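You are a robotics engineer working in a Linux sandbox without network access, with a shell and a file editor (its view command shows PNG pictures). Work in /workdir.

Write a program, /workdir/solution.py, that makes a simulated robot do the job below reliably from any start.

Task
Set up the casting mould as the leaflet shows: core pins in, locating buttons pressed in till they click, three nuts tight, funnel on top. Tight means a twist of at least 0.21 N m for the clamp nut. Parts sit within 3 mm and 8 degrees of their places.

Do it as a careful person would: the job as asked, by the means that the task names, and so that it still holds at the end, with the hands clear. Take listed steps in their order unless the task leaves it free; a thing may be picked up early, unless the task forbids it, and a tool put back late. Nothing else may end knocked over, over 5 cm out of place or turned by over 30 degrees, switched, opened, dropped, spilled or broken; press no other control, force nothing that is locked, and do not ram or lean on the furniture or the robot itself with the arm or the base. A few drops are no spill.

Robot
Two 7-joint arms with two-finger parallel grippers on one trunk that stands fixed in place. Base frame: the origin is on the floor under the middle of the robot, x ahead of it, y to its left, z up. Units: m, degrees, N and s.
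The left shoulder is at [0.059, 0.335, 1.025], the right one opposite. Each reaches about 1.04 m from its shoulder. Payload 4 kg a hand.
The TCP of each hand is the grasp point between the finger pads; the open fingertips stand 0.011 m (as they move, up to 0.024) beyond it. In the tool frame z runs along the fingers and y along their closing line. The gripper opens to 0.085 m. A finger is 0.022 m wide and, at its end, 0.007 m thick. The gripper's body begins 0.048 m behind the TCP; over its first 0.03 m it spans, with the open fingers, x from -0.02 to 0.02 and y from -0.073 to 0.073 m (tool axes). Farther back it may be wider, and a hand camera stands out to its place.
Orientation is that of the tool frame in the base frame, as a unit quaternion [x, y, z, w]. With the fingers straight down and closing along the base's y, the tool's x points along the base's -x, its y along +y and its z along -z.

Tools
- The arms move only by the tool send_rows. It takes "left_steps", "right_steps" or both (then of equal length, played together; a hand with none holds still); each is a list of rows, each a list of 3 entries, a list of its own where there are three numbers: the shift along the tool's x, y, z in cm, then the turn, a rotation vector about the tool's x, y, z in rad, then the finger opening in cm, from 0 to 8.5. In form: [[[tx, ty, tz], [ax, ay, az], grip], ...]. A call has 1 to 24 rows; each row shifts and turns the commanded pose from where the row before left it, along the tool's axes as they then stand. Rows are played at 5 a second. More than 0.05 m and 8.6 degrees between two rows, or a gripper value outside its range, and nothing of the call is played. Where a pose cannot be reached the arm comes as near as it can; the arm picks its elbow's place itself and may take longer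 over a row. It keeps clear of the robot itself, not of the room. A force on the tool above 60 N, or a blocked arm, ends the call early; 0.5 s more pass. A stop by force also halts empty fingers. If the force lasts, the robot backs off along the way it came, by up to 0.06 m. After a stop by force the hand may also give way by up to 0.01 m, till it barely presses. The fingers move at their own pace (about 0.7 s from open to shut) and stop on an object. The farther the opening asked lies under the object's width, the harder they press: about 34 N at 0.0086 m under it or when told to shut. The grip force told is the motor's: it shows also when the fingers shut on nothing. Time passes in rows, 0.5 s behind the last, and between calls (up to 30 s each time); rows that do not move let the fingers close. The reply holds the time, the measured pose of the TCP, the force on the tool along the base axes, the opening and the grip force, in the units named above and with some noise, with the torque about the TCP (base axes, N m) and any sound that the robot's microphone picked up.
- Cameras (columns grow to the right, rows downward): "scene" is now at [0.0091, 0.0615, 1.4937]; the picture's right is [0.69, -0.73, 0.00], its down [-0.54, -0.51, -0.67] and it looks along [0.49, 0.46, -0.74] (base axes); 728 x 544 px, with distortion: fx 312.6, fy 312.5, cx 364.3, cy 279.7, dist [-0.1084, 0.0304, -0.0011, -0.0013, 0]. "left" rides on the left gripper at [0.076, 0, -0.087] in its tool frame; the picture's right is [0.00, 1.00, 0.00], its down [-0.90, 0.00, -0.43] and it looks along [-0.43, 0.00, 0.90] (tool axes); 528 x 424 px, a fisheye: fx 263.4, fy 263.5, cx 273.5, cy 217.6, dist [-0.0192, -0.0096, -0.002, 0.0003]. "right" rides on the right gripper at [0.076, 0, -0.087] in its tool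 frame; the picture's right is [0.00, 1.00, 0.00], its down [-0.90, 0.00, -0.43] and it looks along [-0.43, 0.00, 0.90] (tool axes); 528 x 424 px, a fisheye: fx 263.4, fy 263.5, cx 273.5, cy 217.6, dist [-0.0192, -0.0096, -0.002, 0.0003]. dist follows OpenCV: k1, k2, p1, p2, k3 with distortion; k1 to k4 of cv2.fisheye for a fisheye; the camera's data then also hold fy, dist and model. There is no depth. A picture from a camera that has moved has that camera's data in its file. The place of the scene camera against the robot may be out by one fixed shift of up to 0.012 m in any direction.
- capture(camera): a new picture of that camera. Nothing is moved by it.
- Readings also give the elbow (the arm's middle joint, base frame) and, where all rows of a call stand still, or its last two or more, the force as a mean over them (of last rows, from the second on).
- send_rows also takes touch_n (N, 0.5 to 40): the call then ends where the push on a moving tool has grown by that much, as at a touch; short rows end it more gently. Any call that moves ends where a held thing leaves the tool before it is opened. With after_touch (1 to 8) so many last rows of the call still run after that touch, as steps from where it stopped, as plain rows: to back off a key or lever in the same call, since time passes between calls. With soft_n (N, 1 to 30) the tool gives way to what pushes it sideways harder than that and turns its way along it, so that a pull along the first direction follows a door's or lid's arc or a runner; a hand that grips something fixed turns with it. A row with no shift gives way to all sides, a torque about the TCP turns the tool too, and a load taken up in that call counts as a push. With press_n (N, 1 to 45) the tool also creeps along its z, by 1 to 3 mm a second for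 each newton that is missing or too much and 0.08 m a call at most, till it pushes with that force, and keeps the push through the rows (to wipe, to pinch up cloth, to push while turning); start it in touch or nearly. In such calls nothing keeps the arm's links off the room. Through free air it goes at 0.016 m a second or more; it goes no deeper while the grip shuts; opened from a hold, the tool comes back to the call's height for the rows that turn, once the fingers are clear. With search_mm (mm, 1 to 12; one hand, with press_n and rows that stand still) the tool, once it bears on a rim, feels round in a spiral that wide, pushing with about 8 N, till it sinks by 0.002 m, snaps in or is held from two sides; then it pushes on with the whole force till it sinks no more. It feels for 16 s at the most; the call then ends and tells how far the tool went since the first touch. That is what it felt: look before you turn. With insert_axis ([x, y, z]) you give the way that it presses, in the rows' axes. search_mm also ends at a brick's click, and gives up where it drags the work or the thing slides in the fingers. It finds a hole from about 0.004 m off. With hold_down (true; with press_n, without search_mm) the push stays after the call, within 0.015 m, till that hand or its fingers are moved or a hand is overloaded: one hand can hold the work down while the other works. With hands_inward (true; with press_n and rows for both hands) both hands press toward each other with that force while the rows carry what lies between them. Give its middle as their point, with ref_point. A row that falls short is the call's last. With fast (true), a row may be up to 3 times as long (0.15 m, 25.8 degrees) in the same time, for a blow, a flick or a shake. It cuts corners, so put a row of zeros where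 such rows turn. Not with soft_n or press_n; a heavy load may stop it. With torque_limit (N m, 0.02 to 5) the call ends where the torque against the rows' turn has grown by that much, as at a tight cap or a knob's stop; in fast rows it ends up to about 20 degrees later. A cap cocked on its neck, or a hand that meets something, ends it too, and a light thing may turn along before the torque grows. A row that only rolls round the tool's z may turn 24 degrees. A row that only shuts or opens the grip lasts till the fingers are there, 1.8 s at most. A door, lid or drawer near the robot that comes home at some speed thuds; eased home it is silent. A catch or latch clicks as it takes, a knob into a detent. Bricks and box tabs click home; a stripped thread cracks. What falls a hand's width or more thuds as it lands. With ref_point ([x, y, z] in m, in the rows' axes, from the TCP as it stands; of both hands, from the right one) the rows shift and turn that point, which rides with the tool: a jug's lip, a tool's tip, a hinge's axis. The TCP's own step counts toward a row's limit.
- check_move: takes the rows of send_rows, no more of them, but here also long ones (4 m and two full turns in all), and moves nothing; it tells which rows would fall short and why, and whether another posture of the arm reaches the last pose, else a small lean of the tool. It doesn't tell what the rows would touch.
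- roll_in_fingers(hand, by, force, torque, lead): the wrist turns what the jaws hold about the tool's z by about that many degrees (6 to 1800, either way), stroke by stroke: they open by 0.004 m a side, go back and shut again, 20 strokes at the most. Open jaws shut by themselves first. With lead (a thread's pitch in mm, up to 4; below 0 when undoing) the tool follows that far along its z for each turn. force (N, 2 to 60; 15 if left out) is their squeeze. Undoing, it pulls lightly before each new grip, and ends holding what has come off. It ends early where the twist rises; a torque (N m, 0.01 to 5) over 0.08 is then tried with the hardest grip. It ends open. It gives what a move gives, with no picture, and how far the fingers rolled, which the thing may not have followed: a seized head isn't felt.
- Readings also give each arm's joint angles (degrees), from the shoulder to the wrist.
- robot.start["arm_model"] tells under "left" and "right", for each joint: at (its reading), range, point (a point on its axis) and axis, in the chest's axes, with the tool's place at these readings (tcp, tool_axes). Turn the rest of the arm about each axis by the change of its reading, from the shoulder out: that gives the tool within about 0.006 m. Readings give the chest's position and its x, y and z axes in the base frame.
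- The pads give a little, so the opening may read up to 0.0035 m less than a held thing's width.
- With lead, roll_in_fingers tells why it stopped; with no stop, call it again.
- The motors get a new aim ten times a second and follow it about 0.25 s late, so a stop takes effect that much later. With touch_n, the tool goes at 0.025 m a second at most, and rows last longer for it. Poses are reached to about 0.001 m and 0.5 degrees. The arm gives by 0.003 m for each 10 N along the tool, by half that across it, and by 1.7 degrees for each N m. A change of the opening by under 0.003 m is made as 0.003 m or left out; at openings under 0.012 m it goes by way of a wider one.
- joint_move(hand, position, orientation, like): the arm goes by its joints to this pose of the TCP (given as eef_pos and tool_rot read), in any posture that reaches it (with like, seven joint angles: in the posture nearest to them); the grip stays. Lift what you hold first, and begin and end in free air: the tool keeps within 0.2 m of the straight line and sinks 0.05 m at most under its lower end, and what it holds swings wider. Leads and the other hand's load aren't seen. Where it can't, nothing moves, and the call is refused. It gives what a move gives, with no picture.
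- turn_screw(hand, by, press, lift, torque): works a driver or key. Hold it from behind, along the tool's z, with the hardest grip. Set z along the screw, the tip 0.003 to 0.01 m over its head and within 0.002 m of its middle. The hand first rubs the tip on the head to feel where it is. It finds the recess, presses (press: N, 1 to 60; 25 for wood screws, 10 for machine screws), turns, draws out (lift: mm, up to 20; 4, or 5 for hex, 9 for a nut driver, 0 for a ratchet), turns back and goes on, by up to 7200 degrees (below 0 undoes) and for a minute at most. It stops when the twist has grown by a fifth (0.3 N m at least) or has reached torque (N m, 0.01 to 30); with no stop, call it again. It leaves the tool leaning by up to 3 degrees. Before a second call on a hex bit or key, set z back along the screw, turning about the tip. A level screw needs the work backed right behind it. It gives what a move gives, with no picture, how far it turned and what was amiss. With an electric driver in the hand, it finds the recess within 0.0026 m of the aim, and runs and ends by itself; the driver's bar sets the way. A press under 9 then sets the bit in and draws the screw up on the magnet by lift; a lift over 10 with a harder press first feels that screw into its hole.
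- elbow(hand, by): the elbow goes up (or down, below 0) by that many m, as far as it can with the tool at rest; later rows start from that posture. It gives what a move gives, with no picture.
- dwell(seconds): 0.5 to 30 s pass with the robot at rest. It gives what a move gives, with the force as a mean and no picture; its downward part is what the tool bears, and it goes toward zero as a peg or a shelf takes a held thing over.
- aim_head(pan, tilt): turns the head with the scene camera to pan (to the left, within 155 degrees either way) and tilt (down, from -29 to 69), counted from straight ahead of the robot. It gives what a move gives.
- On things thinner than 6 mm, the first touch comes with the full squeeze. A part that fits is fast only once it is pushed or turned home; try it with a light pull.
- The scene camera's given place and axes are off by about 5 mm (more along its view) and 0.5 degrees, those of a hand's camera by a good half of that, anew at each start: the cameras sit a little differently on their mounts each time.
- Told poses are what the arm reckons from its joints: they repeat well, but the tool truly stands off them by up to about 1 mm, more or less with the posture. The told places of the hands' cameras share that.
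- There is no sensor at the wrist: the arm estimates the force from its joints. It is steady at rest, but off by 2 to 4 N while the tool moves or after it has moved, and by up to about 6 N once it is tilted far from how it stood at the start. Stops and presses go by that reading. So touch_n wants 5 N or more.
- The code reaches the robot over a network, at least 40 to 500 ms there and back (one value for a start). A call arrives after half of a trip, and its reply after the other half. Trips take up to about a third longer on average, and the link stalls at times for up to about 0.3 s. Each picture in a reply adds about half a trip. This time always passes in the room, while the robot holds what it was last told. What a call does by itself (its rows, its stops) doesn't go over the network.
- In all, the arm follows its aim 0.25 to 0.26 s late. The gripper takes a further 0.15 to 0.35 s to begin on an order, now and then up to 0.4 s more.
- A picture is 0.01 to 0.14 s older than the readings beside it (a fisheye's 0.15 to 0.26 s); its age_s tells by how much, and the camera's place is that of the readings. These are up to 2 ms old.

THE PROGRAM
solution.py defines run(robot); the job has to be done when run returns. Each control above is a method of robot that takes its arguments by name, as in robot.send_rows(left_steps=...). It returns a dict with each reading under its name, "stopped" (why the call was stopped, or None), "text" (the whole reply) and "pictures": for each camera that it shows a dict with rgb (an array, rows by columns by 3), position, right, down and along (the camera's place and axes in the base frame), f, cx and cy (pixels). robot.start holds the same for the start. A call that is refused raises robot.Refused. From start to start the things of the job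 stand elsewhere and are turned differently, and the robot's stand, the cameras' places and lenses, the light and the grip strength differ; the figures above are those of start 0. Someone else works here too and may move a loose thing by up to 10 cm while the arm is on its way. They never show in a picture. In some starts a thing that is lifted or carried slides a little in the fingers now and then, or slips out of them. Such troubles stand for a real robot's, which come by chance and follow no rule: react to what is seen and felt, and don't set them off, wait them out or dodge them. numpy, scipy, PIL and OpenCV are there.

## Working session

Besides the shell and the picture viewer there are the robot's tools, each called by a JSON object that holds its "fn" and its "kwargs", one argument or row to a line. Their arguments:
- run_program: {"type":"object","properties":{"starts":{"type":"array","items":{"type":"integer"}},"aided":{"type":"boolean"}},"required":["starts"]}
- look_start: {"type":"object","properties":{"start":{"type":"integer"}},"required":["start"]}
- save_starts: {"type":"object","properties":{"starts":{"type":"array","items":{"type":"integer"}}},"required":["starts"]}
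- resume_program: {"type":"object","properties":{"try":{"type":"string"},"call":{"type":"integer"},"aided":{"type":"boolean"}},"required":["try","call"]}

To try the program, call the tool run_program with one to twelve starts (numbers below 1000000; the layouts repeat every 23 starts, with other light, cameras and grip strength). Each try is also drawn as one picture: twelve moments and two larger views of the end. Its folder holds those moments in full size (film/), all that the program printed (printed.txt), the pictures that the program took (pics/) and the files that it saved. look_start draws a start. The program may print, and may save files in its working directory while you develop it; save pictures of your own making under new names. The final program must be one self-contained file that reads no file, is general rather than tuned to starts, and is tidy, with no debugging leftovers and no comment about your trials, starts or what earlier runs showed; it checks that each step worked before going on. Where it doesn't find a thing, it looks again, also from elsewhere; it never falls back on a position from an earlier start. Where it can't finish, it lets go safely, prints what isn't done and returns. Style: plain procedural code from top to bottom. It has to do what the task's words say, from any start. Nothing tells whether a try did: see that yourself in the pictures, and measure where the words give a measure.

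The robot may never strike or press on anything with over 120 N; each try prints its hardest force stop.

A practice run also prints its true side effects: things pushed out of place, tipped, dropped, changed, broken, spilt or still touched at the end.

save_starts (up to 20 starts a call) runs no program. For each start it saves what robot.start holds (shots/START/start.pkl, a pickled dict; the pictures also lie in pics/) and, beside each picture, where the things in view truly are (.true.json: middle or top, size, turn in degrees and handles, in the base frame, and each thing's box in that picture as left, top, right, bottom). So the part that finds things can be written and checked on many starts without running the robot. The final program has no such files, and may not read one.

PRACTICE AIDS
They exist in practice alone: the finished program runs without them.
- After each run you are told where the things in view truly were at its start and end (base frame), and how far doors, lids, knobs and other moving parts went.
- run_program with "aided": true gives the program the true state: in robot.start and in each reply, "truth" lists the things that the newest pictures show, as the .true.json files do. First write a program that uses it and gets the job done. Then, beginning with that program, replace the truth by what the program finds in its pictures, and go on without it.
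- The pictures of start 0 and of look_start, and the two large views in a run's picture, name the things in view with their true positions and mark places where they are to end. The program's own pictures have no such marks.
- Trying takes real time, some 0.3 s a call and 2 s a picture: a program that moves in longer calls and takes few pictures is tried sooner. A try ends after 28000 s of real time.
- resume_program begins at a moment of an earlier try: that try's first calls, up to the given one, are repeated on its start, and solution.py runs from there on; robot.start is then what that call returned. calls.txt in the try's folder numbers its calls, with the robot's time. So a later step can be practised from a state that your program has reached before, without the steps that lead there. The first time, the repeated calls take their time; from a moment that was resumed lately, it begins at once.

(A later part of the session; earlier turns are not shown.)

```bash
cd /workdir && cat src/65_fit* src/70_find*
```

```text
# ---------------------------------------------------------------- fitting shapes to pictures

FAR = (16, 12, 8, 6, 4, 3, 2, 1.5, 1.5)  # shrinking search ranges in pixels, for a part that may be well off


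def channel(view, name):
    """An image in which a part of that colour is brighter than what lies around it."""
    if name not in view.channels:
        red, green, blue = np.moveaxis(blur(view.rgb, 0.6), 2, 0)
        light = (red + green + blue) / 3
        yellow = ((red + green) / 2 - blue) / (light + 0.3)
        level = np.log(light + 0.1)
        view.channels[name] = {"red": red - (green + blue) / 2, "blue": blue - red, "yellow": yellow,
                               "light": level, "dark": -level, "sharp": blur(level, 0.7) - blur(level, 2.5)}[name]
    return view.channels[name]


def lathe_outline(piece, camera, creases):
    """Points and outward normals along the outline of a turned piece, all in the part's frame."""
    camera = camera - piece.at
    radius, height = piece.profile.T
    slope = unit(np.c_[np.diff(height), -np.diff(radius)])

    def rim(k, angles):
        out = heading(angles)
        facing = [(slope[j, 0] * (out @ camera - radius[k]) + slope[j, 1] * (camera[2] - height[k])) for j in (k - 1, k)]
        normals = [slope[j, 0] * out + slope[j, 1] * UP for j in (k - 1, k)]
        seen = np.maximum(*facing) > 0 if creases and slope[k - 1] @ slope[k] < 0.2 else facing[0] * facing[1] < 0
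        normal = np.cross(np.cross(UP, out), radius[k] * out + height[k] * UP - camera)
        normal *= np.sign((normal * (normals[0] + normals[1])).sum(1))[:, None]
        return np.c_[radius[k] * out + height[k] * UP, unit(normal)][seen]

    spacing = 0.0012 if radius.max() < 0.01 else 0.0025
    found = [rim(k, np.arange(0, 360, np.degrees(spacing / radius[k]))) for k in range(1, len(radius) - 1)]
    for k in range(1, len(radius) - 2):
        cosine = (radius[k] - slope[k, 1] * (camera[2] - height[k]) / slope[k, 0]) / np.hypot(*camera[:2])
        count = int(gap(piece.profile[k], piece.profile[k + 1]) / spacing)
        steps = piece.profile[k] + np.outer((np.arange(count) + 0.5) / max(count, 1), piece.profile[k + 1] - piece.profile[k])
        for side in (-1, 1) if abs(cosine) < 1 else ():
            out = heading(bearing(camera) + side * np.degrees(np.arccos(cosine)))
            found.append(np.c_[steps[:, :1] * out + steps[:, 1:] * UP, np.tile(slope[k, 0] * out + slope[k, 1] * UP, (count, 1))])
    found = np.vstack(found)
    return found[:, :3] + piece.at, found[:, 3:]


def overlaps(piece, points, camera, beyond):
    """Which of the lines of sight pass through the piece, on their way to the points or up to that far beyond."""
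    sight = unit(points - camera)
    centre = piece.at + piece.profile[:, 1].mean() * UP
    size = np.hypot(piece.profile[:, 0].max(), np.ptp(piece.profile[:, 1]) / 2)
    along = (sight @ (centre - camera))[:, None] + np.linspace(-size, size, 41)
    probes = camera + sight[:, None] * along[..., None] - piece.at
    allowed = np.interp(probes[..., 2], piece.profile[1:-1, 1], piece.profile[1:-1, 0], left=-1, right=-1)
    within = along < np.linalg.norm(points - camera, axis=1, keepdims=True) + beyond
    return (within & (np.hypot(probes[..., 0], probes[..., 1]) < allowed + 0.0003)).any(1)


def squashing(view, points):
    """The way that the points of a rubber part go as the fingers squash it."""
    position, axes = view.tool
    return np.outer((position - points) @ axes[:, 1], axes[:, 1])


def outline(thing, view, solids=()):
    """The part's visible edges: points, their pixels, outward directions in the picture, signs of contrast."""
    form, position = thing.shape, eye(view)[0]
    camera = (position - thing.position) @ thing.axes
    walls = form.walls
    seen = ((camera[:2] - walls[:, :2]) * walls[:, 4:6]).sum(1) > 0
    points = np.c_[walls[:, :2], np.where(seen, walls[:, 2], walls[:, 3])]
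    out = np.c_[walls[:, 4:6], np.zeros(len(walls))]
    normals = unit(np.cross(np.cross(UP, out), points - camera))
    normals *= np.sign((normals * out).sum(1))[:, None]
    edges = [np.c_[points, normals, walls[:, 6]]]
    for piece in form.pieces:
        points, normals = lathe_outline(piece, camera, form.sign == 0)
        free = np.ones(len(points), bool)
        for other in form.pieces:
            if other is not piece and gap(other.at, piece.at) < 0.001:
                free &= ~overlaps(other, points, camera, form.sign)
        edges.append(np.c_[points, normals, np.full(len(points), form.sign)][free])
    edges = np.vstack(edges)
    points, normals = edges[:, :3] @ thing.axes.T + thing.position, edges[:, 3:6] @ thing.axes.T
    points += thing.squash * squashing(view, points)
    pixels = project(view, points)
    shown = sample(view.usable, pixels[None], cv2.INTER_NEAREST)[0] > 0
    near = [solid for solid in solids if gap(solid, thing.position) < 0.2 and solid[6] > points[:, 2].min()]
    if near:
        probes = points[:, None] + unit(position - points)[:, None] * np.arange(0.003, 0.1, 0.004)[:, None]
        shown &= distances(probes.reshape(-1, 3), near).reshape(len(points), -1).min(1) > 0.0007
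    directions = unit(project(view, points + 0.0005 * normals) - pixels)
    return Record(points=points[shown], pixels=pixels[shown], directions=directions[shown], signs=edges[shown, 6],
                  share=shown.mean())


def edge_strength(view, thing, edges, pixels):
    """How sharply the part's colour ends at the pixels (any number of sets of them, in rows)."""
    image = channel(view, thing.shape.channel)

    def drop(directions):
        return sample(image, pixels - 0.7 * directions) - sample(image, pixels + 0.7 * directions)

    across = drop(edges.directions)
    if (edges.signs == 0).any():
        across = np.where(edges.signs == 0, np.abs(across) - np.abs(drop(edges.directions[:, ::-1] * [1, -1])), across)
    return across * np.where(edges.signs < 0, -1, 1) / thing.shape.contrast


def moved(thing, shift, rotvec=(0, 0, 0), about=None):
    """A copy, shifted and turned about its middle or another point."""
    turn, centre = turn_by(rotvec), middle(thing) if about is None else about
    copy = Record(**vars(thing))
    copy.position, copy.axes = centre + shift + turn @ (thing.position - centre), turn @ thing.axes
    return copy


def search(thing, views, reach, step, turns=(0,), solids=()):
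    """The best place for the part among level shifts within reach and the given turns.

    Its score tells how much of the outline lies on edges; the views may disagree by a step.
    """
    grid = level_grid([step / 2, step / 2], 0, reach + step / 2, step)
    shifts, best = grid.reshape(-1, 3), None
    for turn in turns:
        trial = moved(thing, 0, np.radians(turn) * UP)
        total, count = np.zeros(grid.shape[:2]), 20
        for view in views:
            edges = outline(trial, view, solids)
            if len(edges.points):
                slide = [(project(view, edges.points + 0.001 * axis) - edges.pixels) / 0.001 for axis in np.eye(3)[:2]]
                pixels = edges.pixels + shifts[:, :1, None] * slide[0] + shifts[:, 1:2, None] * slide[1]
                scores = np.tanh(edge_strength(view, trial, edges, pixels)).sum(1).reshape(total.shape)
                total += (scores + cv2.dilate(scores, np.ones((3, 3)))) / 2
                count += len(edges.points)
        if best is None or total.max() / count > best.score:
            best = moved(trial, shifts[total.argmax()])
            best.score = total.max() / count
    return best


def refine(thing, views, freedom, solids=(), frame=np.eye(3), ranges=(4, 3, 2, 1.5, 1.5)):
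    """Fits the part to the edges near it.

    freedom: how far it may shift along the frame's axes, turn about them and, if given, be squashed by the fingers.
    """
    freedom = np.maximum(np.r_[freedom[:3], np.radians(freedom[3:6]), sum(freedom[6:])], 1e-7)
    so_far = np.zeros(7)
    for reach in ranges:
        offsets = np.arange(-reach - 0.5, reach + 0.6, 0.5)
        rows, misses, weights = [], [], []
        for view in views:
            edges = outline(thing, view, solids)
            if len(edges.points) < 5:
                continue
            strength = edge_strength(view, thing, edges, edges.pixels + offsets[:, None, None] * edges.directions)
            best = 1 + (strength * np.exp(-0.5 * (offsets[:, None] / reach) ** 2))[1:-1].argmax(0)
            around = [strength[best + k, np.arange(len(best))] for k in (-1, 0, 1)]
            misses.append(offsets[best] + 0.5 * peak(*around))
            weights.append(np.clip(around[1], 0, 1) ** 2 * (around[1] >= np.maximum(around[0], around[2])))
            pull = np.stack([((project(view, edges.points + 1e-4 * axis) - edges.pixels) * edges.directions).sum(1)
                             for axis in np.eye(3)], 1) / 1e-4
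            rows.append(np.c_[pull @ frame, np.cross(edges.points - middle(thing), pull) @ frame,
                              (pull * squashing(view, edges.points)).sum(1)])
        if not rows:
            break
        rows, misses, weights, step = np.vstack(rows), np.concatenate(misses), np.concatenate(weights), np.zeros(7)
        for _ in range(4):
            trust = weights / (1 + ((misses - rows @ step) / (0.3 * reach)) ** 2)
            step = np.linalg.solve(rows.T @ (rows * trust[:, None]) + np.diag(freedom ** -2),
                                   rows.T @ (trust * misses) - so_far * freedom ** -2)
        so_far += step
        thing = moved(thing, frame @ step[:3], frame @ step[3:6])
        thing.squash += step[6]
    scored = moved(thing, 0)
    scored.score = search(thing, views, 0.0004, 0.0004, solids=solids).score
    return scored


# ---------------------------------------------------------------- finding things

def ramp(value, low, high):
    return np.clip((value - low) / (high - low), 0, 1)


def colour_likeness(kind, colours):
    """How much each pixel has the part's colour, from 0 to 1."""
    red, green, blue = np.moveaxis(np.maximum(colours, 0.02), -1, 0)
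    light, warmth, yellowness = (red + green + blue) / 3, 1 - green / red, 1 - blue / green
    if kind == "lower":
        return ramp(warmth, 0.35, 0.48)
    if kind == "upper":
        return ramp(light, 0.6, 0.45) * ramp(np.maximum(abs(warmth), abs(yellowness)), 0.35, 0.25)
    if kind == "plate":
        return ramp(1 - red / blue, 0.3, 0.5)
    if kind == "rack":
        return ramp(warmth, 0.1, 0.17) * ramp(warmth, 0.44, 0.36) * ramp(yellowness, 0.12, 0.22) * ramp(yellowness, 0.62, 0.5)
    if kind == "funnel":
        return ramp(yellowness, 0.04, 0.09) * ramp(yellowness, 0.38, 0.28) * ramp(warmth, 0.16, 0.1)
    if kind in ("nut", "pin"):
        return ramp(yellowness, 0.38, 0.55) * ramp(warmth, 0.5, 0.4)
    return ramp(np.maximum(abs(warmth), abs(yellowness)), 0.2, 0.12) * ramp(light, 0.55, 0.7)


def solids_of(thing):
    """Upright solids that enclose the part."""
    form, at, z = thing.shape, thing.position, thing.position[2]
    if lying(thing):
        centres = at + np.outer([0.25, 0.7], form.height * thing.axes[:, 2])
        return [post(centre, form.radius, centre[2] + form.radius) for centre in centres]
    if thing.kind == "table":
        return [post(at, form.radius, z + TABLE_TOP)] + [post(stud, 0.0045, z + STUD_TOP) for stud in stud_places(thing)]
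    if thing.kind == "rack":
        return [block(at, yaw_of(thing), 0.066, 0.036, z + RACK_TOP)]
    if thing.kind == "plate":
        return ([post(at + 0.0246 * heading(a), 0.0066, z + PLATE) for a in range(0, 360, 20)]
                + [block(at + 0.05 * heading(a), a, 0.025, 0.011, z + PLATE) for a in yaw_of(thing) + THIRDS])
    return [post(at, form.radius, middle(thing)[2] + form.height / 2)]


def stud_places(table):
    return table.position + STUD_CIRCLE * heading(yaw_of(table) + THIRDS)


def solids_among(things):
    return [solid for thing in things for solid in solids_of(thing)]


def floors():
    """The levels that a part can rest on, each with the things whose tops form it; first the bench."""
    hosts = [thing for thing in W.things if thing.shape.period and thing.kind != "table"]
    return [(W.top, None)] + [(host.position[2] + host.shape.height, host) for host in hosts]


def over(host, points, margin):
    """Which points lie over the host, or over the bench if there is none, or no more than margin beside it."""
    if host is None:
        return on_bench(points, -margin)
    return distances(points.reshape(-1, 3) * [1, 1, 0], solids_of(host)).reshape(points.shape[:-1]) < margin


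def uncovered(view, things, floor):
    """The pixels that show neither the hand nor a thing that stands higher than the floor."""
    free = view.usable.copy()
    out = heading(np.arange(0, 360, 15))
    for x, y, yaw, length, breadth, radius, top in solids_among(things):
        if top > floor + 0.002:
            rim = (np.sign(out) * [length, breadth, 0] + (radius + 0.002) * out) @ turn_z(yaw).T + [x, y, 0]
            pixels = project(view, np.vstack([rim + floor * UP, rim + (top + 0.001) * UP]))
            cv2.fillConvexPoly(free, cv2.convexHull(pixels.round().astype(np.int32)), 0)
    return free


def local_mean(values, weights, kernel):
    total = cv2.filter2D(weights.astype(np.float32), -1, kernel, borderType=cv2.BORDER_CONSTANT)
    inside = cv2.filter2D((values * weights).astype(np.float32), -1, kernel, borderType=cv2.BORDER_CONSTANT)
    return inside / np.maximum(total, 0.3 * kernel.sum())


def ring_kernel(inner, outer, step):
    offsets = step * np.arange(-int(outer / step), int(outer / step) + 1)
    radius = np.hypot(offsets, offsets[:, None])
    return ((radius >= inner) & (radius <= outer)).astype(np.float32)


def bend(image, step):
    """The three second derivatives of an image at the scale of a button's highlight."""
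    down, right = np.gradient(blur(image, 0.0022 / step))
    return np.array([np.gradient(right, axis=1), *np.gradient(down)]) * (0.0022 / step) ** 2


def likeness_map(kind, views, grid, step, known, floor):
    """How much the part's look is seen around each cell of the grid.

    A button is told by its highlight, the table by its lack of grain, everything else by its colour.
    """
    total, count = 0.0, np.zeros(grid.shape[:2])
    for view in views:
        pixels = project(view, grid)
        colours = sample(view.rgb, pixels, cv2.INTER_CUBIC)
        shown = sample(uncovered(view, known, floor), pixels, cv2.INTER_NEAREST) > 0
        shown &= cv2.erode(sample(view.usable, pixels, cv2.INTER_NEAREST), np.ones((9, 9))) > 0
        likeness = colour_likeness(kind, blur(colours, 0.7))
        if kind == "button":
            likeness = bend(np.log(np.maximum(colours.min(2), 0.5)), step)
        elif kind == "table" and (shown & on_bench(grid)).any():
            light = np.log(np.maximum(colours.mean(2), 0.05))
            detail = np.abs(blur(light, 0.001 / step) - blur(light * shown, 0.004 / step) / (blur(shown, 0.004 / step) + 1e-3))
            detail = blur(detail * shown, 0.004 / step) / (blur(shown, 0.004 / step) + 0.01)
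            likeness *= ramp(detail / (np.median(detail[shown & on_bench(grid)]) + 1e-6), 0.9, 0.5)
        weight = shown * (0.3 / np.linalg.norm(grid - eye(view)[0], axis=2)) ** 4
        total, count = total + likeness * weight, count + weight
    if kind == "button":
        xx, yy, xy = total / (count + 0.2)
        return -4 * (xx + yy) - 5.6 * np.hypot((xx - yy) / 2, xy)
    likeness, shown = total / np.maximum(count, 1e-6), count > 0
    inner, outer = {"plate": (0.019, 0.029), "rack": (0, 0.06), "funnel": (0, 0.025), "pin": (0, 0.005),
                    "nut": (0, 0.014)}.get(kind, (0, 0.075))
    inside = local_mean(likeness, shown, ring_kernel(inner, outer, step))
    around = local_mean(likeness, shown, ring_kernel(outer + 0.006, outer + 0.014, step))
    return inside - 0.5 * around - (kind == "plate") * local_mean(likeness, shown, ring_kernel(0, 0.012, step))


def candidates(kind, views, centre, reach, known, count):
    """The likeliest places for a part of the kind within reach of the centre, each with its likeness."""
    form, found = SHAPES[kind], []
    step = 0.002 if form.radius > 0.02 else 0.0012
    level = {"pin": 0.011, "button": 0.007, "funnel": 0.035}.get(kind, form.height)
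    for floor, host in floors()[:1] if form.period else floors():
        spot, half = (centre, reach) if host is None else (host.position, host.shape.radius)
        grid = level_grid(spot, floor + level, half + form.radius + 0.02, step)
        likeness = likeness_map(kind, views, grid, step, known, floor)
        likeness[~over(host, grid, 0.002) | (np.linalg.norm(grid[..., :2] - centre[:2], axis=2) > reach)] = 0
        for _ in range(count):
            cell = np.unravel_index(likeness.argmax(), likeness.shape)
            found.append((grid[cell] - level * UP, float(likeness[cell])))
            likeness[np.linalg.norm(grid - grid[cell], axis=2) < max(1.8 * form.radius, 0.016)] = 0
    return sorted(found, key=lambda item: -item[1])[:count]


def resting_poses(thing, known):
    """The ways in which the part can rest at about its place, each with the turns worth trying."""
    form, place = thing.shape, middle(thing)
    if form.period:
        level = part(thing.kind, np.r_[place[:2], thing.position[2] if thing.seated else W.top], turn_z(yaw_of(thing)))
        return [(level, np.arange(-form.period / 2, form.period / 2, 3))]
    poses = []
    for floor, host in floors():
        if host is None or over(host, place, 0.005):
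            spot = np.r_[place[:2], floor]
            poses.append((part(thing.kind, spot), (0,)))
            if small(thing):
                if host:
                    poses.append((part(thing.kind, spot - SUNK[thing.kind] * UP), (0,)))
                beside = known and host is None and distances(spot[None], solids_among(known))[0] < 0.012
                for pitch in (0, -28, 28) if beside else (0,):
                    axes = turn_y(90 + pitch)
                    centre = spot + (form.radius + 0.0001 * abs(pitch)) * UP
                    poses.append((part(thing.kind, centre - axes[:, 2] * form.height / 2, axes), range(0, 360, 10)))
    return poses


def fit(thing, views, reach, known):
    """Fits a part at rest to the pictures, from a rough place. Its lead tells by how much other poses fit worse."""
    form, hiding = thing.shape, solids_among(known)
    step = max(reach / 12, 0.0006 if small(thing) else 0.001)
    trials = [search(pose, views, reach, step, (turn,), hiding) for pose, turns in resting_poses(thing, known) for turn in turns]
    for trial in trials:
        trial.score -= 0.04 * propped(trial)
    best = max(trials, key=lambda trial: trial.score)
    rivals = [trial.score for trial in trials if trial.axes[:, 2] @ best.axes[:, 2] < 0.5]
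    found = refine(best, views, freedom_at_rest(best), hiding)
    found.lead = best.score - max(rivals + [0])
    return found


def propped(thing):
    return 0.1 < abs(thing.axes[2, 2]) < 0.9


def freedom_at_rest(thing):
    if propped(thing):
        return [0.003, 0.003, 0.002, 8, 8, 8]
    return [0.004, 0.004, 0, 0, 0, 8 * (lying(thing) or thing.shape.period > 0)]


def convincing(thing):
    return thing.score > (0.25 if thing.shape.sign == 0 else 0.5 if ring(thing) else 0.35)


def spot_parts(kind, views, centre, reach, known):
    """The parts of the kind that the pictures seem to show within reach of the centre, the likeliest first."""
    found = []
    count = {"button": 9, "pin": 5, "nut": 4}.get(kind, 1)
    for place, likeness in candidates(kind, views, centre, reach, known, count):
        if likeness > 0.35:
            nearest = sorted(views, key=lambda view: np.linalg.norm(eye(view)[0] - place))
            thing = part(kind, place)
            showing = [view for view in nearest if outline(thing, view).share > 0.5][:3 if small(thing) else 6]
            thing = fit(thing, showing, 0.012 if thing.shape.radius > 0.02 else 0.006, known)
            thing.likeness = thing.score + 0.12 * likeness
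            if thing.score > 0.15:
                found.append(thing)
    found.sort(key=lambda thing: -thing.likeness)
    return [thing for k, thing in enumerate(found) if all(gap(middle(thing), middle(other)) > 0.01 for other in found[:k])]


def on_bench(points, margin=0.0):
    """Which points lie over the open part of the bench top, at least margin from its edge and the leaflet."""
    if W.bench is None:
        return np.ones(points.shape[:-1], bool)
    local = (points - W.bench.centre) @ turn_z(W.bench.yaw)
    inside = (np.abs(local[..., :2]) < W.bench.half - margin).all(-1)
    left, right, foot = W.bench.leaflet
    return inside & ~((local[..., 0] > left - margin) & (local[..., 0] < right + margin) & (local[..., 1] > foot - margin))


def find_leaflet(views, yaw):
    """The middle of the leaflet's foot, a long bright edge on the far side that runs the way the rack does."""
    step = 0.002
    grid = level_grid([0, 0], 0, 0.62, step) @ turn_z(yaw).T + np.r_[W.middle[:2], W.top]
    total, count = np.zeros((2, *grid.shape[:2]))
    for view in views:
        colours, shown = from_above(view, grid)
        light = np.log(np.maximum(blur(colours.min(2), 1), 0.7))
        shown = np.roll(shown, -2, 0) & np.roll(shown, 2, 0)
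        total, count = total + shown * np.tanh((np.roll(light, -2, 0) - np.roll(light, 2, 0)) / 0.25), count + shown
    edge = cv2.blur((total / np.maximum(count, 1) - 0.1 * (count > 0)).astype(np.float32), (int(LEAFLET_WIDTH / step), 3))
    edge[:len(edge) // 2] = 0
    if edge.max() < 0.2:
        raise Trouble("the leaflet is not seen")
    return grid[np.unravel_index(edge.argmax(), edge.shape)]


def find_bench(views, foot, yaw):
    """The bench top's rectangle, from where the views agree on its grain."""
    step = 0.0015
    grid = level_grid(W.middle, W.top, 0.62, step)
    slopes, count = np.zeros((2, *grid.shape[:2]), np.float32), np.zeros(grid.shape[:2], np.float32)
    agree, pairs = np.zeros((3, *grid.shape[:2]), np.float32), count.copy()
    for view in views:
        pattern, plain = grain(view, grid, step)
        slope = np.array(np.gradient(pattern)) * plain
        agree += [slope[0] * slopes[0], slope[1] * slopes[1], (slope[0] * slopes[1] + slope[1] * slopes[0]) / 2]
        pairs, slopes, count = pairs + count * plain, slopes + slope, count + plain
    xx, yy, xy = [blur(term, 5) / (blur(pairs, 5) + 0.2) for term in agree]
    mean, spread = (xx + yy) / 2, np.hypot((xx - yy) / 2, xy)
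    speckled = mean - spread
    typical = np.percentile(speckled[np.linalg.norm(grid - W.middle, axis=2) < 0.2], 80)
    granite = (speckled > 0.12 * typical) & (speckled > 0.2 * mean) & (pairs > 0)
    granite = cv2.morphologyEx(granite.astype(np.uint8), cv2.MORPH_OPEN, ring_kernel(0, 0.008, step).astype(np.uint8))
    joined = largest(cv2.dilate(granite, ring_kernel(0, 0.03, step).astype(np.uint8))) & (granite > 0)
    low, high = np.percentile(grid[joined] @ turn_z(yaw), [0.1, 99.9], axis=0)
    high[1] = max(high[1], foot @ heading(yaw + 90) + LEAFLET_DEPTH)
    centre = turn_z(yaw) @ (low + high) / 2
    along, back, _ = (foot - centre) @ turn_z(yaw)
    W.bench = Record(centre=centre, yaw=yaw, half=(high - low)[:2] / 2,
                     leaflet=(along - LEAFLET_WIDTH / 2, along + LEAFLET_WIDTH / 2, back))


def largest(mask):
    count, labels, stats, _ = cv2.connectedComponentsWithStats(mask.astype(np.uint8))
    if count < 2:
        raise Trouble("the bench or the leaflet is not seen")
    return labels == 1 + stats[1:, cv2.CC_STAT_AREA].argmax()


def furniture():
    """The bench, the leaning leaflet, and a wall taken to stand behind each edge that faces away from the robot."""
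    if W.bench is None:
        return [block(W.middle, 0, 3, 3, W.top + LEAFLET_HEIGHT)]
    bench, axes = W.bench, turn_z(W.bench.yaw)
    solids = [block(W.middle, 0, 3, 3, W.top)]
    left, right, foot = bench.leaflet
    for k in range(12):
        depth = 0.2 - LEAFLET_DEPTH * k / 12
        centre = bench.centre + axes @ [(left + right) / 2, foot + 0.2 - depth / 2, 0]
        solids.append(block(centre, bench.yaw, (right - left) / 2, depth / 2, W.top + LEAFLET_HEIGHT * (k + 1) / 12))
    for side in range(4):
        out, reach = heading(bench.yaw + 90 * side), bench.half[side % 2]
        if bench.centre @ out + reach > 0:
            solids.append(block(bench.centre + (reach + 0.525) * out, bench.yaw + 90 * side, 0.5, 2, 3))
    return solids


def solids(*skip):
    """All that the hands must keep clear of; until the parts are found, a layer as high as the studs."""
    unknown = [] if W.things else [block(W.middle, 0, 3, 3, W.top + STUD_TOP)]
    return furniture() + unknown + solids_among(others(*skip))


def red_disc(view):
    """Rough place of the lower mould half from its look and its known size, or None."""
    colours = blur(view.rgb, 1)
    colours = colours / np.median(colours[(view.usable > 0) & (np.ptp(colours, axis=2) < 0.3 * colours.max(2))], axis=0)
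    red = (colour_likeness("lower", colours) > 0.5) & (view.usable > 0) & (colours[..., 0] > 0.3)
    red = cv2.morphologyEx(red.astype(np.uint8), cv2.MORPH_CLOSE, np.ones((5, 5)))
    if red.sum() < 400:
        return None
    rim = cv2.convexHull(cv2.findNonZero(largest(red).astype(np.uint8)))[:, 0]
    if cv2.contourArea(rim) < 400 or not cv2.erode(view.usable, np.ones((5, 5)))[rim[:, 1], rim[:, 0]].all():
        return None
    camera = eye(view)[0]
    spots = on_level(view, rim.astype(float), camera[2] - 1) - camera
    centre, sides, _ = cv2.minAreaRect(spots[:, :2].astype(np.float32))
    across = np.ptp(spots @ heading(bearing(centre) + 90))
    if min(sides) < 0.7 * max(sides):
        return None
    return camera + np.r_[centre, -1] * 2 * SHAPES["lower"].radius / across - HALF / 2 * UP
```

```bash
cd /workdir && cat src/75_look* src/80_plan*
```

```text
# ---------------------------------------------------------------- looking

CAMERA = np.array([0.076, 0.0, -0.087])


def balls_of(hand):
    arm = W.arms[hand]
    balls = hand_balls(min(arm.opening, WIDE) if arm.held is None else width(hand))
    return balls if arm.held is None else np.vstack([balls, arm.held.balls])


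def travel(hand, goal):
    """Takes the hand to the pose by a clear way, after the other hand has made room."""
    for other in HANDS:
        if other != hand and gap(measured(other)[0], rest_pose(other)) > 0.05:
            go(other, rest_pose(other))
    go(hand, goal)


def go(hand, goal):
    here = where(hand)
    way = find_way(hand, here, unwound(hand, goal), balls_of(hand), solids())
    note("way", hand, way)
    if way is None:
        raise Trouble("no clear way for the %s hand" % hand)
    for start, end in zip([here] + way, way):
        for pose in np.linspace(start, end, int(abs(end[3] - start[3]) / 100) + 2)[1:]:
            stopped = follow(hand, [pose])
            if stopped or effort(where(hand), pose) > 0.012:
                raise Trouble("the %s hand did not get there: %s" % (hand, stopped or "it fell short"))
            lift_elbow(hand)


def in_sight(pose, target, around):
    camera = pose[:3] + tool_axes(pose) @ CAMERA
    return distances(np.linspace(target, camera, 40)[2:], around).min() > 0.004


def look_poses(hand, target, spot, around, hiding, tilts, prefer):
    """Clear poses that have the target at this spot of the tool frame, the handiest first."""
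    here, balls, options = where(hand), balls_of(hand), []
    for yaw, tilt in product(range(0, 360, 15), tilts):
        pose = np.r_[0, 0, 0, yaw, tilt].astype(float)
        pose = unwound(hand, shifted(pose, target - tool_axes(pose) @ spot))
        strain = posture(hand, pose).strain
        if strain < 0.98:
            options.append((effort(here, pose) + 0.006 * abs(tilt) + max(strain - 0.85, 0) + prefer(pose), pose))
    return (pose for _, pose in sorted(options, key=lambda option: option[0])
            if clearance(hand, pose, balls, around) > 0.012 and in_sight(pose, target, hiding))


def look(hand, target, spot, hiding, earlier=(), tilts=(0, 15, 30, 45, -20)):
    """A picture with the target at about that spot of the tool frame, from another side than the earlier ones."""
    def prefer(pose):
        sight = unit(pose[:3] + tool_axes(pose) @ CAMERA - target)
        return sum(2 * max(0, 0.55 - np.linalg.norm(sight - unit(eye(view)[0] - target))) for view in earlier)

    for farther in (0, 0.015, 0.035, 0.07, 0.14):
        for pose in islice(look_poses(hand, target, spot + farther * UP, solids(), hiding, tilts, prefer), 3):
            if find_way(hand, where(hand), pose, balls_of(hand), solids()):
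                travel(hand, pose)
                return balance(capture(hand))
    raise Trouble("the %s hand cannot get a look" % hand)


def look_at(hand, thing, earlier=()):
    """A picture in which the part is as large as can be."""
    hiding = solids(thing, *[other for other in W.things if other.astray or (other.seated and thing.seated)])
    if small(thing):
        return look(hand, middle(thing) + 0.004 * UP, np.array([0.083, 0, -0.012]), hiding, earlier, (30, 20, 40, 0))
    spot = np.array([0.045, 0, 0.115] if thing.shape.period else [0.04, 0, 0.055])
    return look(hand, middle(thing) + 0.012 * UP, spot, hiding, earlier)


def look_around(place):
    """Two pictures from well above that show all around the place."""
    views = []
    for _ in range(2):
        views.append(look(nearest_hand(place), np.r_[place[:2], W.top + 0.02], np.array([0.05, 0, 0.15]), furniture(), views))
    return views


def nearest_hand(place):
    return min(W.hands, key=lambda hand: gap(W.arms[hand].shoulder, place))


def scan():
    """Pictures of every stretch of the bench, from other sides than in the scan before."""
    bench, views = W.bench, []
    cells = np.array([[x * (1 if y else -1), y, 0] for y in (-1, 0, 1) for x in (-1, 0, 1)]) * np.r_[bench.half - 0.09, 0]
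    spots = [spot for spot in cells @ turn_z(bench.yaw).T + bench.centre if on_bench(spot)]
    for hand, spot in product(W.hands[::-1], spots):
        if gap(W.arms[hand].shoulder, spot) < 0.08 + gap(W.arms[nearest_hand(spot)].shoulder, spot):
            with suppress(Trouble):
                views.append(look(hand, spot + 0.01 * UP, np.array([0.04, 0, 0.17]), furniture(), W.scanned))
    W.scanned = views
    return views


def overview(hand):
    """Pictures of the whole bench from above the leaflet's height."""
    shoulder = W.arms[hand].shoulder
    ahead, side = bearing(W.middle - shoulder), 1 if hand == "right" else -1
    poses = []
    for turn, tilt, back in ((35, 25, 0), (90, 10, 0.05), (270, 10, 0.05), (325, 25, 0)):
        place = shoulder + (np.clip(gap(W.middle, shoulder), 0.42, 0.5) - back) * heading(ahead)
        poses.append(unwound(hand, np.r_[place[:2], W.top + LEAFLET_HEIGHT + 0.055, ahead + side * turn, tilt]))
    views = []
    for pose in poses if effort(where(hand), poses[0]) < effort(where(hand), poses[-1]) else poses[::-1]:
        travel(hand, pose)
        views.append(capture(hand))
    return views


def find_station():
    """Where the job stands, by the red mould half as the head camera sees it."""
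    pan, tilt = W.robot.start["head pan, tilt"]
    for turn, nod in ((0, 0), (30, 0), (-30, 0), (0, -15), (70, 0), (-70, 0), (110, 0), (-110, 0)):
        call("aim_head", pan=float(np.clip(pan + turn, -150, 150)), tilt=tilt + nod)
        place = red_disc(make_view(W.robot.capture(camera="scene")["pictures"]["scene"]))
        if place is not None and 0.5 < place[2] < 1.1 and gap(place, [0, 0]) < 1.1:
            return place
    raise Trouble("the mould is not in sight")


def find_rack(views):
    found = spot_parts("rack", views, W.middle, 0.35, [])
    if not found:
        raise Trouble("the rack is not seen")
    return found[0]


def take_stock(views):
    """Finds all the loose parts anew; guesses beyond the number needed are kept as spares."""
    W.things, W.spares = mould() + those("rack"), []
    for kind in ("lower", "upper", "plate", "table", "funnel", "nut", "pin", "button"):
        wanted = STEPS.get(kind, 1) - len(those(kind))
        found = spot_parts(kind, views, W.bench.centre, 0.45, W.things) if wanted else []
        W.things, W.spares = W.things + found[:wanted], W.spares + found[wanted:]


def confirm(thing):
    """Fixes the place of a part by close pictures and lists it among the things. Tells whether it is there."""
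    hand, views = nearest_hand(thing.position), []
    W.things.append(thing)
    with suppress(Trouble):
        for _ in range(3):
            views.append(look_at(hand, thing, views))
            if len(views) > small(thing):
                found = fit(thing, views, 0.006 if small(thing) else 0.012, others(thing))
                if convincing(found) and (found.lead > 0.06 or len(views) == 3):
                    update(thing, found)
                    return True
                if len(views) == 2 and not convincing(found):
                    break
    W.things = others(thing)
    return False


def seek(thing):
    """The part, or one like it near where it was last known to be, with its place freshly fixed; or None."""
    if not thing.astray:
        W.things = others(thing)
        if confirm(thing):
            return thing
    views = look_around(thing.position)
    W.things = others(thing)
    return next(filter(confirm, spot_parts(thing.kind, views, thing.position, 0.14, W.things)[:2]), None)


def fetch(kind):
    """A loose part of the kind whose place is exactly known; one that has been worked on comes first."""
    loose = [thing for thing in those(kind) if not thing.seated]
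    for thing in sorted(loose, key=lambda thing: (not thing.astray, thing.failures, not thing.handled, -thing.score)):
        found = seek(thing)
        if found:
            return found
    for spare in [spare for spare in W.spares if spare.kind == kind]:
        W.spares = [other for other in W.spares if other is not spare]
        if confirm(spare):
            return spare
    take_stock(scan())
    raise Trouble("no loose %s was where it had been seen" % kind)


def update(thing, fitted):
    """Gives the thing its new place; the parts of the mould move as one."""
    turn, origin = turn_z(yaw_of(fitted) - yaw_of(thing)), thing.position
    for member in mould() if thing.seated else ():
        member.position, member.axes = fitted.position + turn @ (member.position - origin), turn @ member.axes
    thing.position, thing.axes, thing.score, thing.squash = fitted.position.copy(), fitted.axes, fitted.score, fitted.squash


# ---------------------------------------------------------------- planning a pick and place

PAD = 0.011  # half the width of a finger
HOVER = 0.035
# The lowest and the highest level that the pads take, the radius of the hole for one finger, the outer radius.
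GRIPS = {"lower": (0.006, HALF, 0.0175, 0.075), "upper": (0.004, HALF, 0.0175, 0.075),
         "plate": (0.0015, PLATE, 0.0182, 0.031), "funnel": (0.024, 0.046, 0, 0.027), "nut": (0.003, 0.014, 0, 0.015),
         "pin": (0.0115, 0.0185, 0, 0.006), "button": (0.0095, 0.016, 0, 0.0065)}
TILTS = (0, 10, -10, 20, -20, 30, -30, 40, -40, -50, -60)


def seat_of(kind, index=0):
    """A part of that kind as it sits in the finished mould."""
    table = the("table")
    circle, first = {"pin": (PIN_CIRCLE, 60), "button": (BUTTON_CIRCLE, 0), "nut": (STUD_CIRCLE, 0)}.get(kind, (0, 0))
    level = {"lower": 0, "plate": 2 * HALF, "nut": 2 * HALF + PLATE, "funnel": 2 * HALF + PLATE}.get(kind, HALF)
    place = circle * heading(yaw_of(table) + first + 120 * index) + (TABLE_TOP + level - SUNK.get(kind, 0)) * UP
    seat = part(kind, table.position + place, table.axes)
    seat.seated = True
    return seat


def guide_length(seat):
    """How far above its seat a part meets its hole or the studs."""
    return SUNK.get(seat.kind) or W.top + STUD_TOP - seat.position[2]


def with_tip_at(tip, yaw, tilt, opening):
    pose = np.r_[tip, yaw, tilt]
    return shifted(pose, -tip_reach(opening) * tool_axes(pose)[:, 2])


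def grasp_upright(thing, turn, tilt, side, along):
    """The hand's pose on an upright part, and the part's width there.

    A ring is taken by its wall on that side of its hole, or the plate by an arm that far along.
    """
    low, high, hole, radius = GRIPS[thing.kind]
    if along:
        hole, radius = 0, 0.011
    yaw, sine, cosine = turn + yaw_of(thing) * (thing.shape.period > 0), np.sin(np.radians(abs(tilt))), np.cos(np.radians(tilt))
    level = low + PAD * sine
    ahead = ((high - level) * sine / cosine + PAD / cosine - PAD * cosine) / 2
    inner = np.sqrt(max(hole ** 2 - (ahead + PAD * cosine) ** 2, 0)) if hole else -radius
    offset = turn_z(yaw) @ [along + np.sign(tilt) * ahead, side * (radius + inner) / 2, level]
    return with_tip_at(thing.position + offset, yaw, tilt, radius - inner), radius - inner


def grasp_lying(thing, turn, tilt, side, along):
    """Like grasp_upright, for a lying pin or button; turn counts from the way its shank points.

    With side set, the fingers lean towards the shank and leave its end free to stand on.
    """
    form, yaw = thing.shape, turn + bearing(-thing.axes[:, 2])
    sine, cosine = np.sin(np.radians(abs(tilt))), np.cos(np.radians(tilt))
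    if side:
        along = np.sign(tilt) * (form.height / 2 - 0.0018 - PAD * cosine)
    skew = abs(np.sin(np.radians(turn)))
    breadth = 2 * form.radius + (form.height - 2 * form.radius) * np.sqrt(skew)
    tip = np.r_[middle(thing)[:2], underside(thing) + 0.001 + PAD * sine] + along * heading(yaw)
    return with_tip_at(tip, yaw, tilt, breadth), breadth


def grasp(thing, choice):
    return (grasp_lying if lying(thing) else grasp_upright)(thing, *choice)


def body_balls(thing):
    """The part as balls [x, y, z, radius] in its own frame."""
    form = thing.shape
    if small(thing):
        return np.array([[0, 0, 0.004, 0.004], [0, 0, 0.012, form.radius], [0, 0, form.height - 0.0065, form.radius]])
    size = min(form.height / 2, 0.012)
    return np.array([[*(r * heading(a))[:2], z, size] for z in {size, form.height - size}
                     for r in np.arange(form.radius - size, 0, -2.5 * size)
                     for a in np.linspace(0, 360, int(3.5 * r / size) + 3, endpoint=False)])


def underside(thing):
    balls = body_balls(thing)
    return thing.position[2] + (balls[:, :3] @ thing.axes[2] - balls[:, 3]).min()


def in_hand(thing, position, axes):
    """The part as it lies in the frame of a tool at that place."""
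    held = Record(thing=thing, position=(thing.position - position) @ axes, axes=axes.T @ thing.axes)
    balls = body_balls(thing)
    held.balls = np.c_[balls[:, :3] @ held.axes.T + held.position, balls[:, 3]]
    return held


def as_held(held, position, axes):
    """A copy of the held part where a tool at that place has it."""
    thing = moved(held.thing, 0)
    thing.position, thing.axes = position + axes @ held.position, axes @ held.axes
    return thing


def upright_pose(held, place, yaw, part_yaw=None):
    """The hand's pose, at about that yaw, that has the held part upright at the place."""
    pose = np.r_[0, 0, 0, yaw, np.degrees(np.arctan2(-held.axes[0, 2], -held.axes[2, 2]))]
    if part_yaw is not None:
        pose[3] += wrap(part_yaw - bearing(tool_axes(pose) @ held.axes[:, 0]), 120)
    return shifted(pose, place - tool_axes(pose) @ held.position)


def seating_pose(held, seat, yaw):
    return upright_pose(held, seat.position, yaw, yaw_of(seat) if seat.shape.period else None)


def laying_pose(grip, place, yaw):
    """The hand's pose that lays a part on the bench at the place just as it lay before."""
    pose = np.r_[0, 0, 0, yaw, grip.pose[4]]
    thing = as_held(grip.held, pose[:3], tool_axes(pose))
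    return shifted(pose, place - np.r_[middle(thing)[:2], underside(thing)])


def rating(hand, pose, opening, rise, around):
    """How awkward it is to come down from rise above to the pose with that opening; inf if it cannot be done."""
    strain = posture(hand, pose).strain
    if strain < 0.98:
        strain = max(strain, posture(hand, shifted(pose, rise * UP)).strain)
    if strain >= 0.98:
        return np.inf
    balls = hand_balls(opening)
    over_bench = ((balls[48:, :3] @ tool_axes(pose)[2] + pose[2]) - balls[48:, 3]).min() - W.top
    room = clearance(hand, pose, balls, around)
    if room < 0.0005 or over_bench < 0.003:
        return np.inf
    return 4 * max(strain - 0.88, 0) + 100 * max(0.006 - room, 0) + 10 * max(0.025 - room, 0)


def choices(thing):
    """The grasps worth trying on the part, as (turn, tilt, side, along), each with how much worse it holds."""
    if lying(thing):
        leans = () if propped(thing) else (20, 25, 30, 60, 70)
        return ([((turn, lean * sign, 1, 0), 0.005 * abs(lean - 30)) for turn, sign in ((0, 1), (180, -1)) for lean in leans]
                + [((turn, tilt, 0, along), 0.02 * abs(tilt) + 0.015 * abs(wrap(turn, 180)) + 100 * abs(along))
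                   for turn in range(0, 360, 15) for tilt in (0, 15, -15, -30, -45) for along in (0, -0.006, 0.006)])
    if not thing.shape.period:
        return [((turn, tilt, 0, 0), 0.02 * abs(tilt)) for turn in range(0, 360, 15) for tilt in TILTS]
    skews, tilts = ((0,), (0,)) if thing.kind == "plate" else ((0, -10, 10, -20, 20), TILTS)
    found = [((third + 60 + skew - 90 * side, tilt, side, 0), 0.02 * abs(tilt) + 0.002 * abs(skew))
             for third, skew, side, tilt in product(THIRDS, skews, (-1, 1), tilts)]
    if thing.kind == "plate":
        found += [((third + turn, tilt, 0, along), 0.6 + 0.02 * abs(tilt))
                  for third, (turn, along), tilt in product(THIRDS, ((0, 0.045), (180, -0.045)), TILTS)]
    return found


def grips(thing):
    """All the grips that a hand can take on the part, the handiest first; after a failure, some are left out."""
    around, found = solids(thing, *beneath(thing))[1:], []
    for (choice, cost), hand in product(choices(thing), W.hands):
        grip = Record(hand=hand, choice=choice)
        grip.pose, grip.width = grasp(thing, choice)
        grip.opening = min(grip.width + (0.01 if small(thing) else 0.014), WIDE)
        grip.cost = cost + rating(hand, grip.pose, grip.opening, HOVER, around) + 0.3 * thing.failures * W.chance.random()
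        if np.isfinite(grip.cost):
            grip.held = in_hand(thing, grip.pose[:3], tool_axes(grip.pose))
            found.append(grip)
    return sorted(found, key=lambda grip: grip.cost)


def beneath(thing):
    """The things that the part rests on or in."""
    level = underside(thing) + SUNK.get(thing.kind, 0) * (not lying(thing))
    return [host for host in others(thing) if host.shape.period and host.kind != "table" and thing.position[2] > W.top + 0.003
            and over(host, middle(thing), 0.003) and host.position[2] + host.shape.height < level + 0.002]


def cheapest(goal, usable, targets, cost_of):
    """The cheapest move of all grips and their (place, yaw) targets, trying no more grips than needed; or None."""
    best = Record(cost=np.inf)
    for grip in usable:
        for place, yaw in targets(grip) if grip.cost < best.cost else ():
            cost = grip.cost + cost_of(grip, place, yaw)
            if cost < best.cost:
                best = Record(goal=goal, grip=grip, place=place, yaw=yaw, cost=cost)
    return best if np.isfinite(best.cost) else None


def around_seat(seat, *skip):
    """What a hand at the seat must keep clear of: all but the rings below it and the stud that it sits on."""
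    studs_beside = [post(stud, 0.0045, W.top + STUD_TOP) for stud in stud_places(the("table")) if gap(stud, seat.position) > 0.01]
    return solids(*skip, *[thing for thing in mould() if thing.shape.period])[1:] + studs_beside


def plan_to_seat(thing, seat, usable):
    around, rated = around_seat(seat, thing), {}

    def cost_of(grip, place, yaw):
        turn, *rest = grip.choice
        key = (grip.hand, yaw, turn % 120 if seat.shape.period else 0, *rest)
        if key not in rated:
            rated[key] = rating(grip.hand, seating_pose(grip.held, seat, yaw), grip.opening, guide_length(seat) + 0.02, around)
        return rated[key]

    targets = [(seat.position, yaw) for yaw in range(0, 360, seat.shape.period or 15)]
    limit = {"plate": 10, "nut": 30, "funnel": 40}.get(thing.kind, 20)
    return cheapest("seat", [grip for grip in usable if abs(grip.pose[4]) <= limit], lambda grip: targets, cost_of)


def free_spots(thing, hand):
    """Roomy and handy places on the bench for the part, well apart, each with its cost."""
    spots = level_grid(W.bench.centre, W.top, 0.45, 0.015).reshape(-1, 3)
    spots = spots[on_bench(spots, max(thing.shape.radius, 0.035))]
    room = distances(spots, solids()[1:]) - thing.shape.radius
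    far = [np.linalg.norm((spots - W.arms[h].shoulder)[:, :2], axis=1) for h in (nearest_hand(the("table").position), hand)]
    edge = sum(~on_bench(spots, margin) for margin in (0.05, 0.065, 0.08))
    cost = (15 * np.maximum(0.045 - room, 0) + 15 * np.maximum(far[0] - 0.62, 0) + 2 * np.maximum(far[1] - 0.62, 0)
            + 0.15 * edge + 0.3 * np.linalg.norm(spots - thing.position, axis=1))
    cost[room < 0.006] = np.inf
    found = {}
    while len(found) < 14 and np.isfinite(cost.min()):
        spot = spots[cost.argmin()]
        found[tuple(spot)] = cost.min()
        cost[np.linalg.norm(spots - spot, axis=1) < 0.035] = np.inf
    return found


def plan_to_bench(goal, thing, usable):
    """The best way to "stand" or "lay" the part where it is handier, or None."""
    around, rated = solids(thing)[1:], {}
    spots = {hand: free_spots(thing, hand) for hand in W.hands}

    def cost_of(grip, place, yaw):
        turn, *rest = grip.choice
        key = (grip.hand, place, yaw, turn * lying(thing), *rest)
        if key not in rated:
            pose = upright_pose(grip.held, place, yaw) if goal == "stand" else laying_pose(grip, place, yaw)
            rated[key] = spots[grip.hand][place] + rating(grip.hand, pose, grip.opening, HOVER, around)
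            if goal == "lay" and np.isfinite(rated[key]):
                laid = as_held(grip.held, pose[:3], tool_axes(pose))
                next_grasp = grasp_lying(laid, 0, 30, 1, 0)[0]
                rated[key] += min(2, rating(nearest_hand(the("table").position), next_grasp, 0.023, HOVER, around))
        return rated[key]

    return cheapest(goal, usable, lambda grip: product(spots[grip.hand], range(0, 360, 20)), cost_of)


def plan(thing, seat):
    """The next move of the part: to its seat if that can be done, else upright or at least into the open; or None."""
    usable = grips(thing)
    if not lying(thing):
        return plan_to_seat(thing, seat, usable) or plan_to_bench("stand", thing, usable)
    return (plan_to_bench("stand", thing, [grip for grip in usable if grip.choice[2]])
            or plan_to_bench("lay", thing, [grip for grip in usable if not grip.choice[2]][:12]))
```

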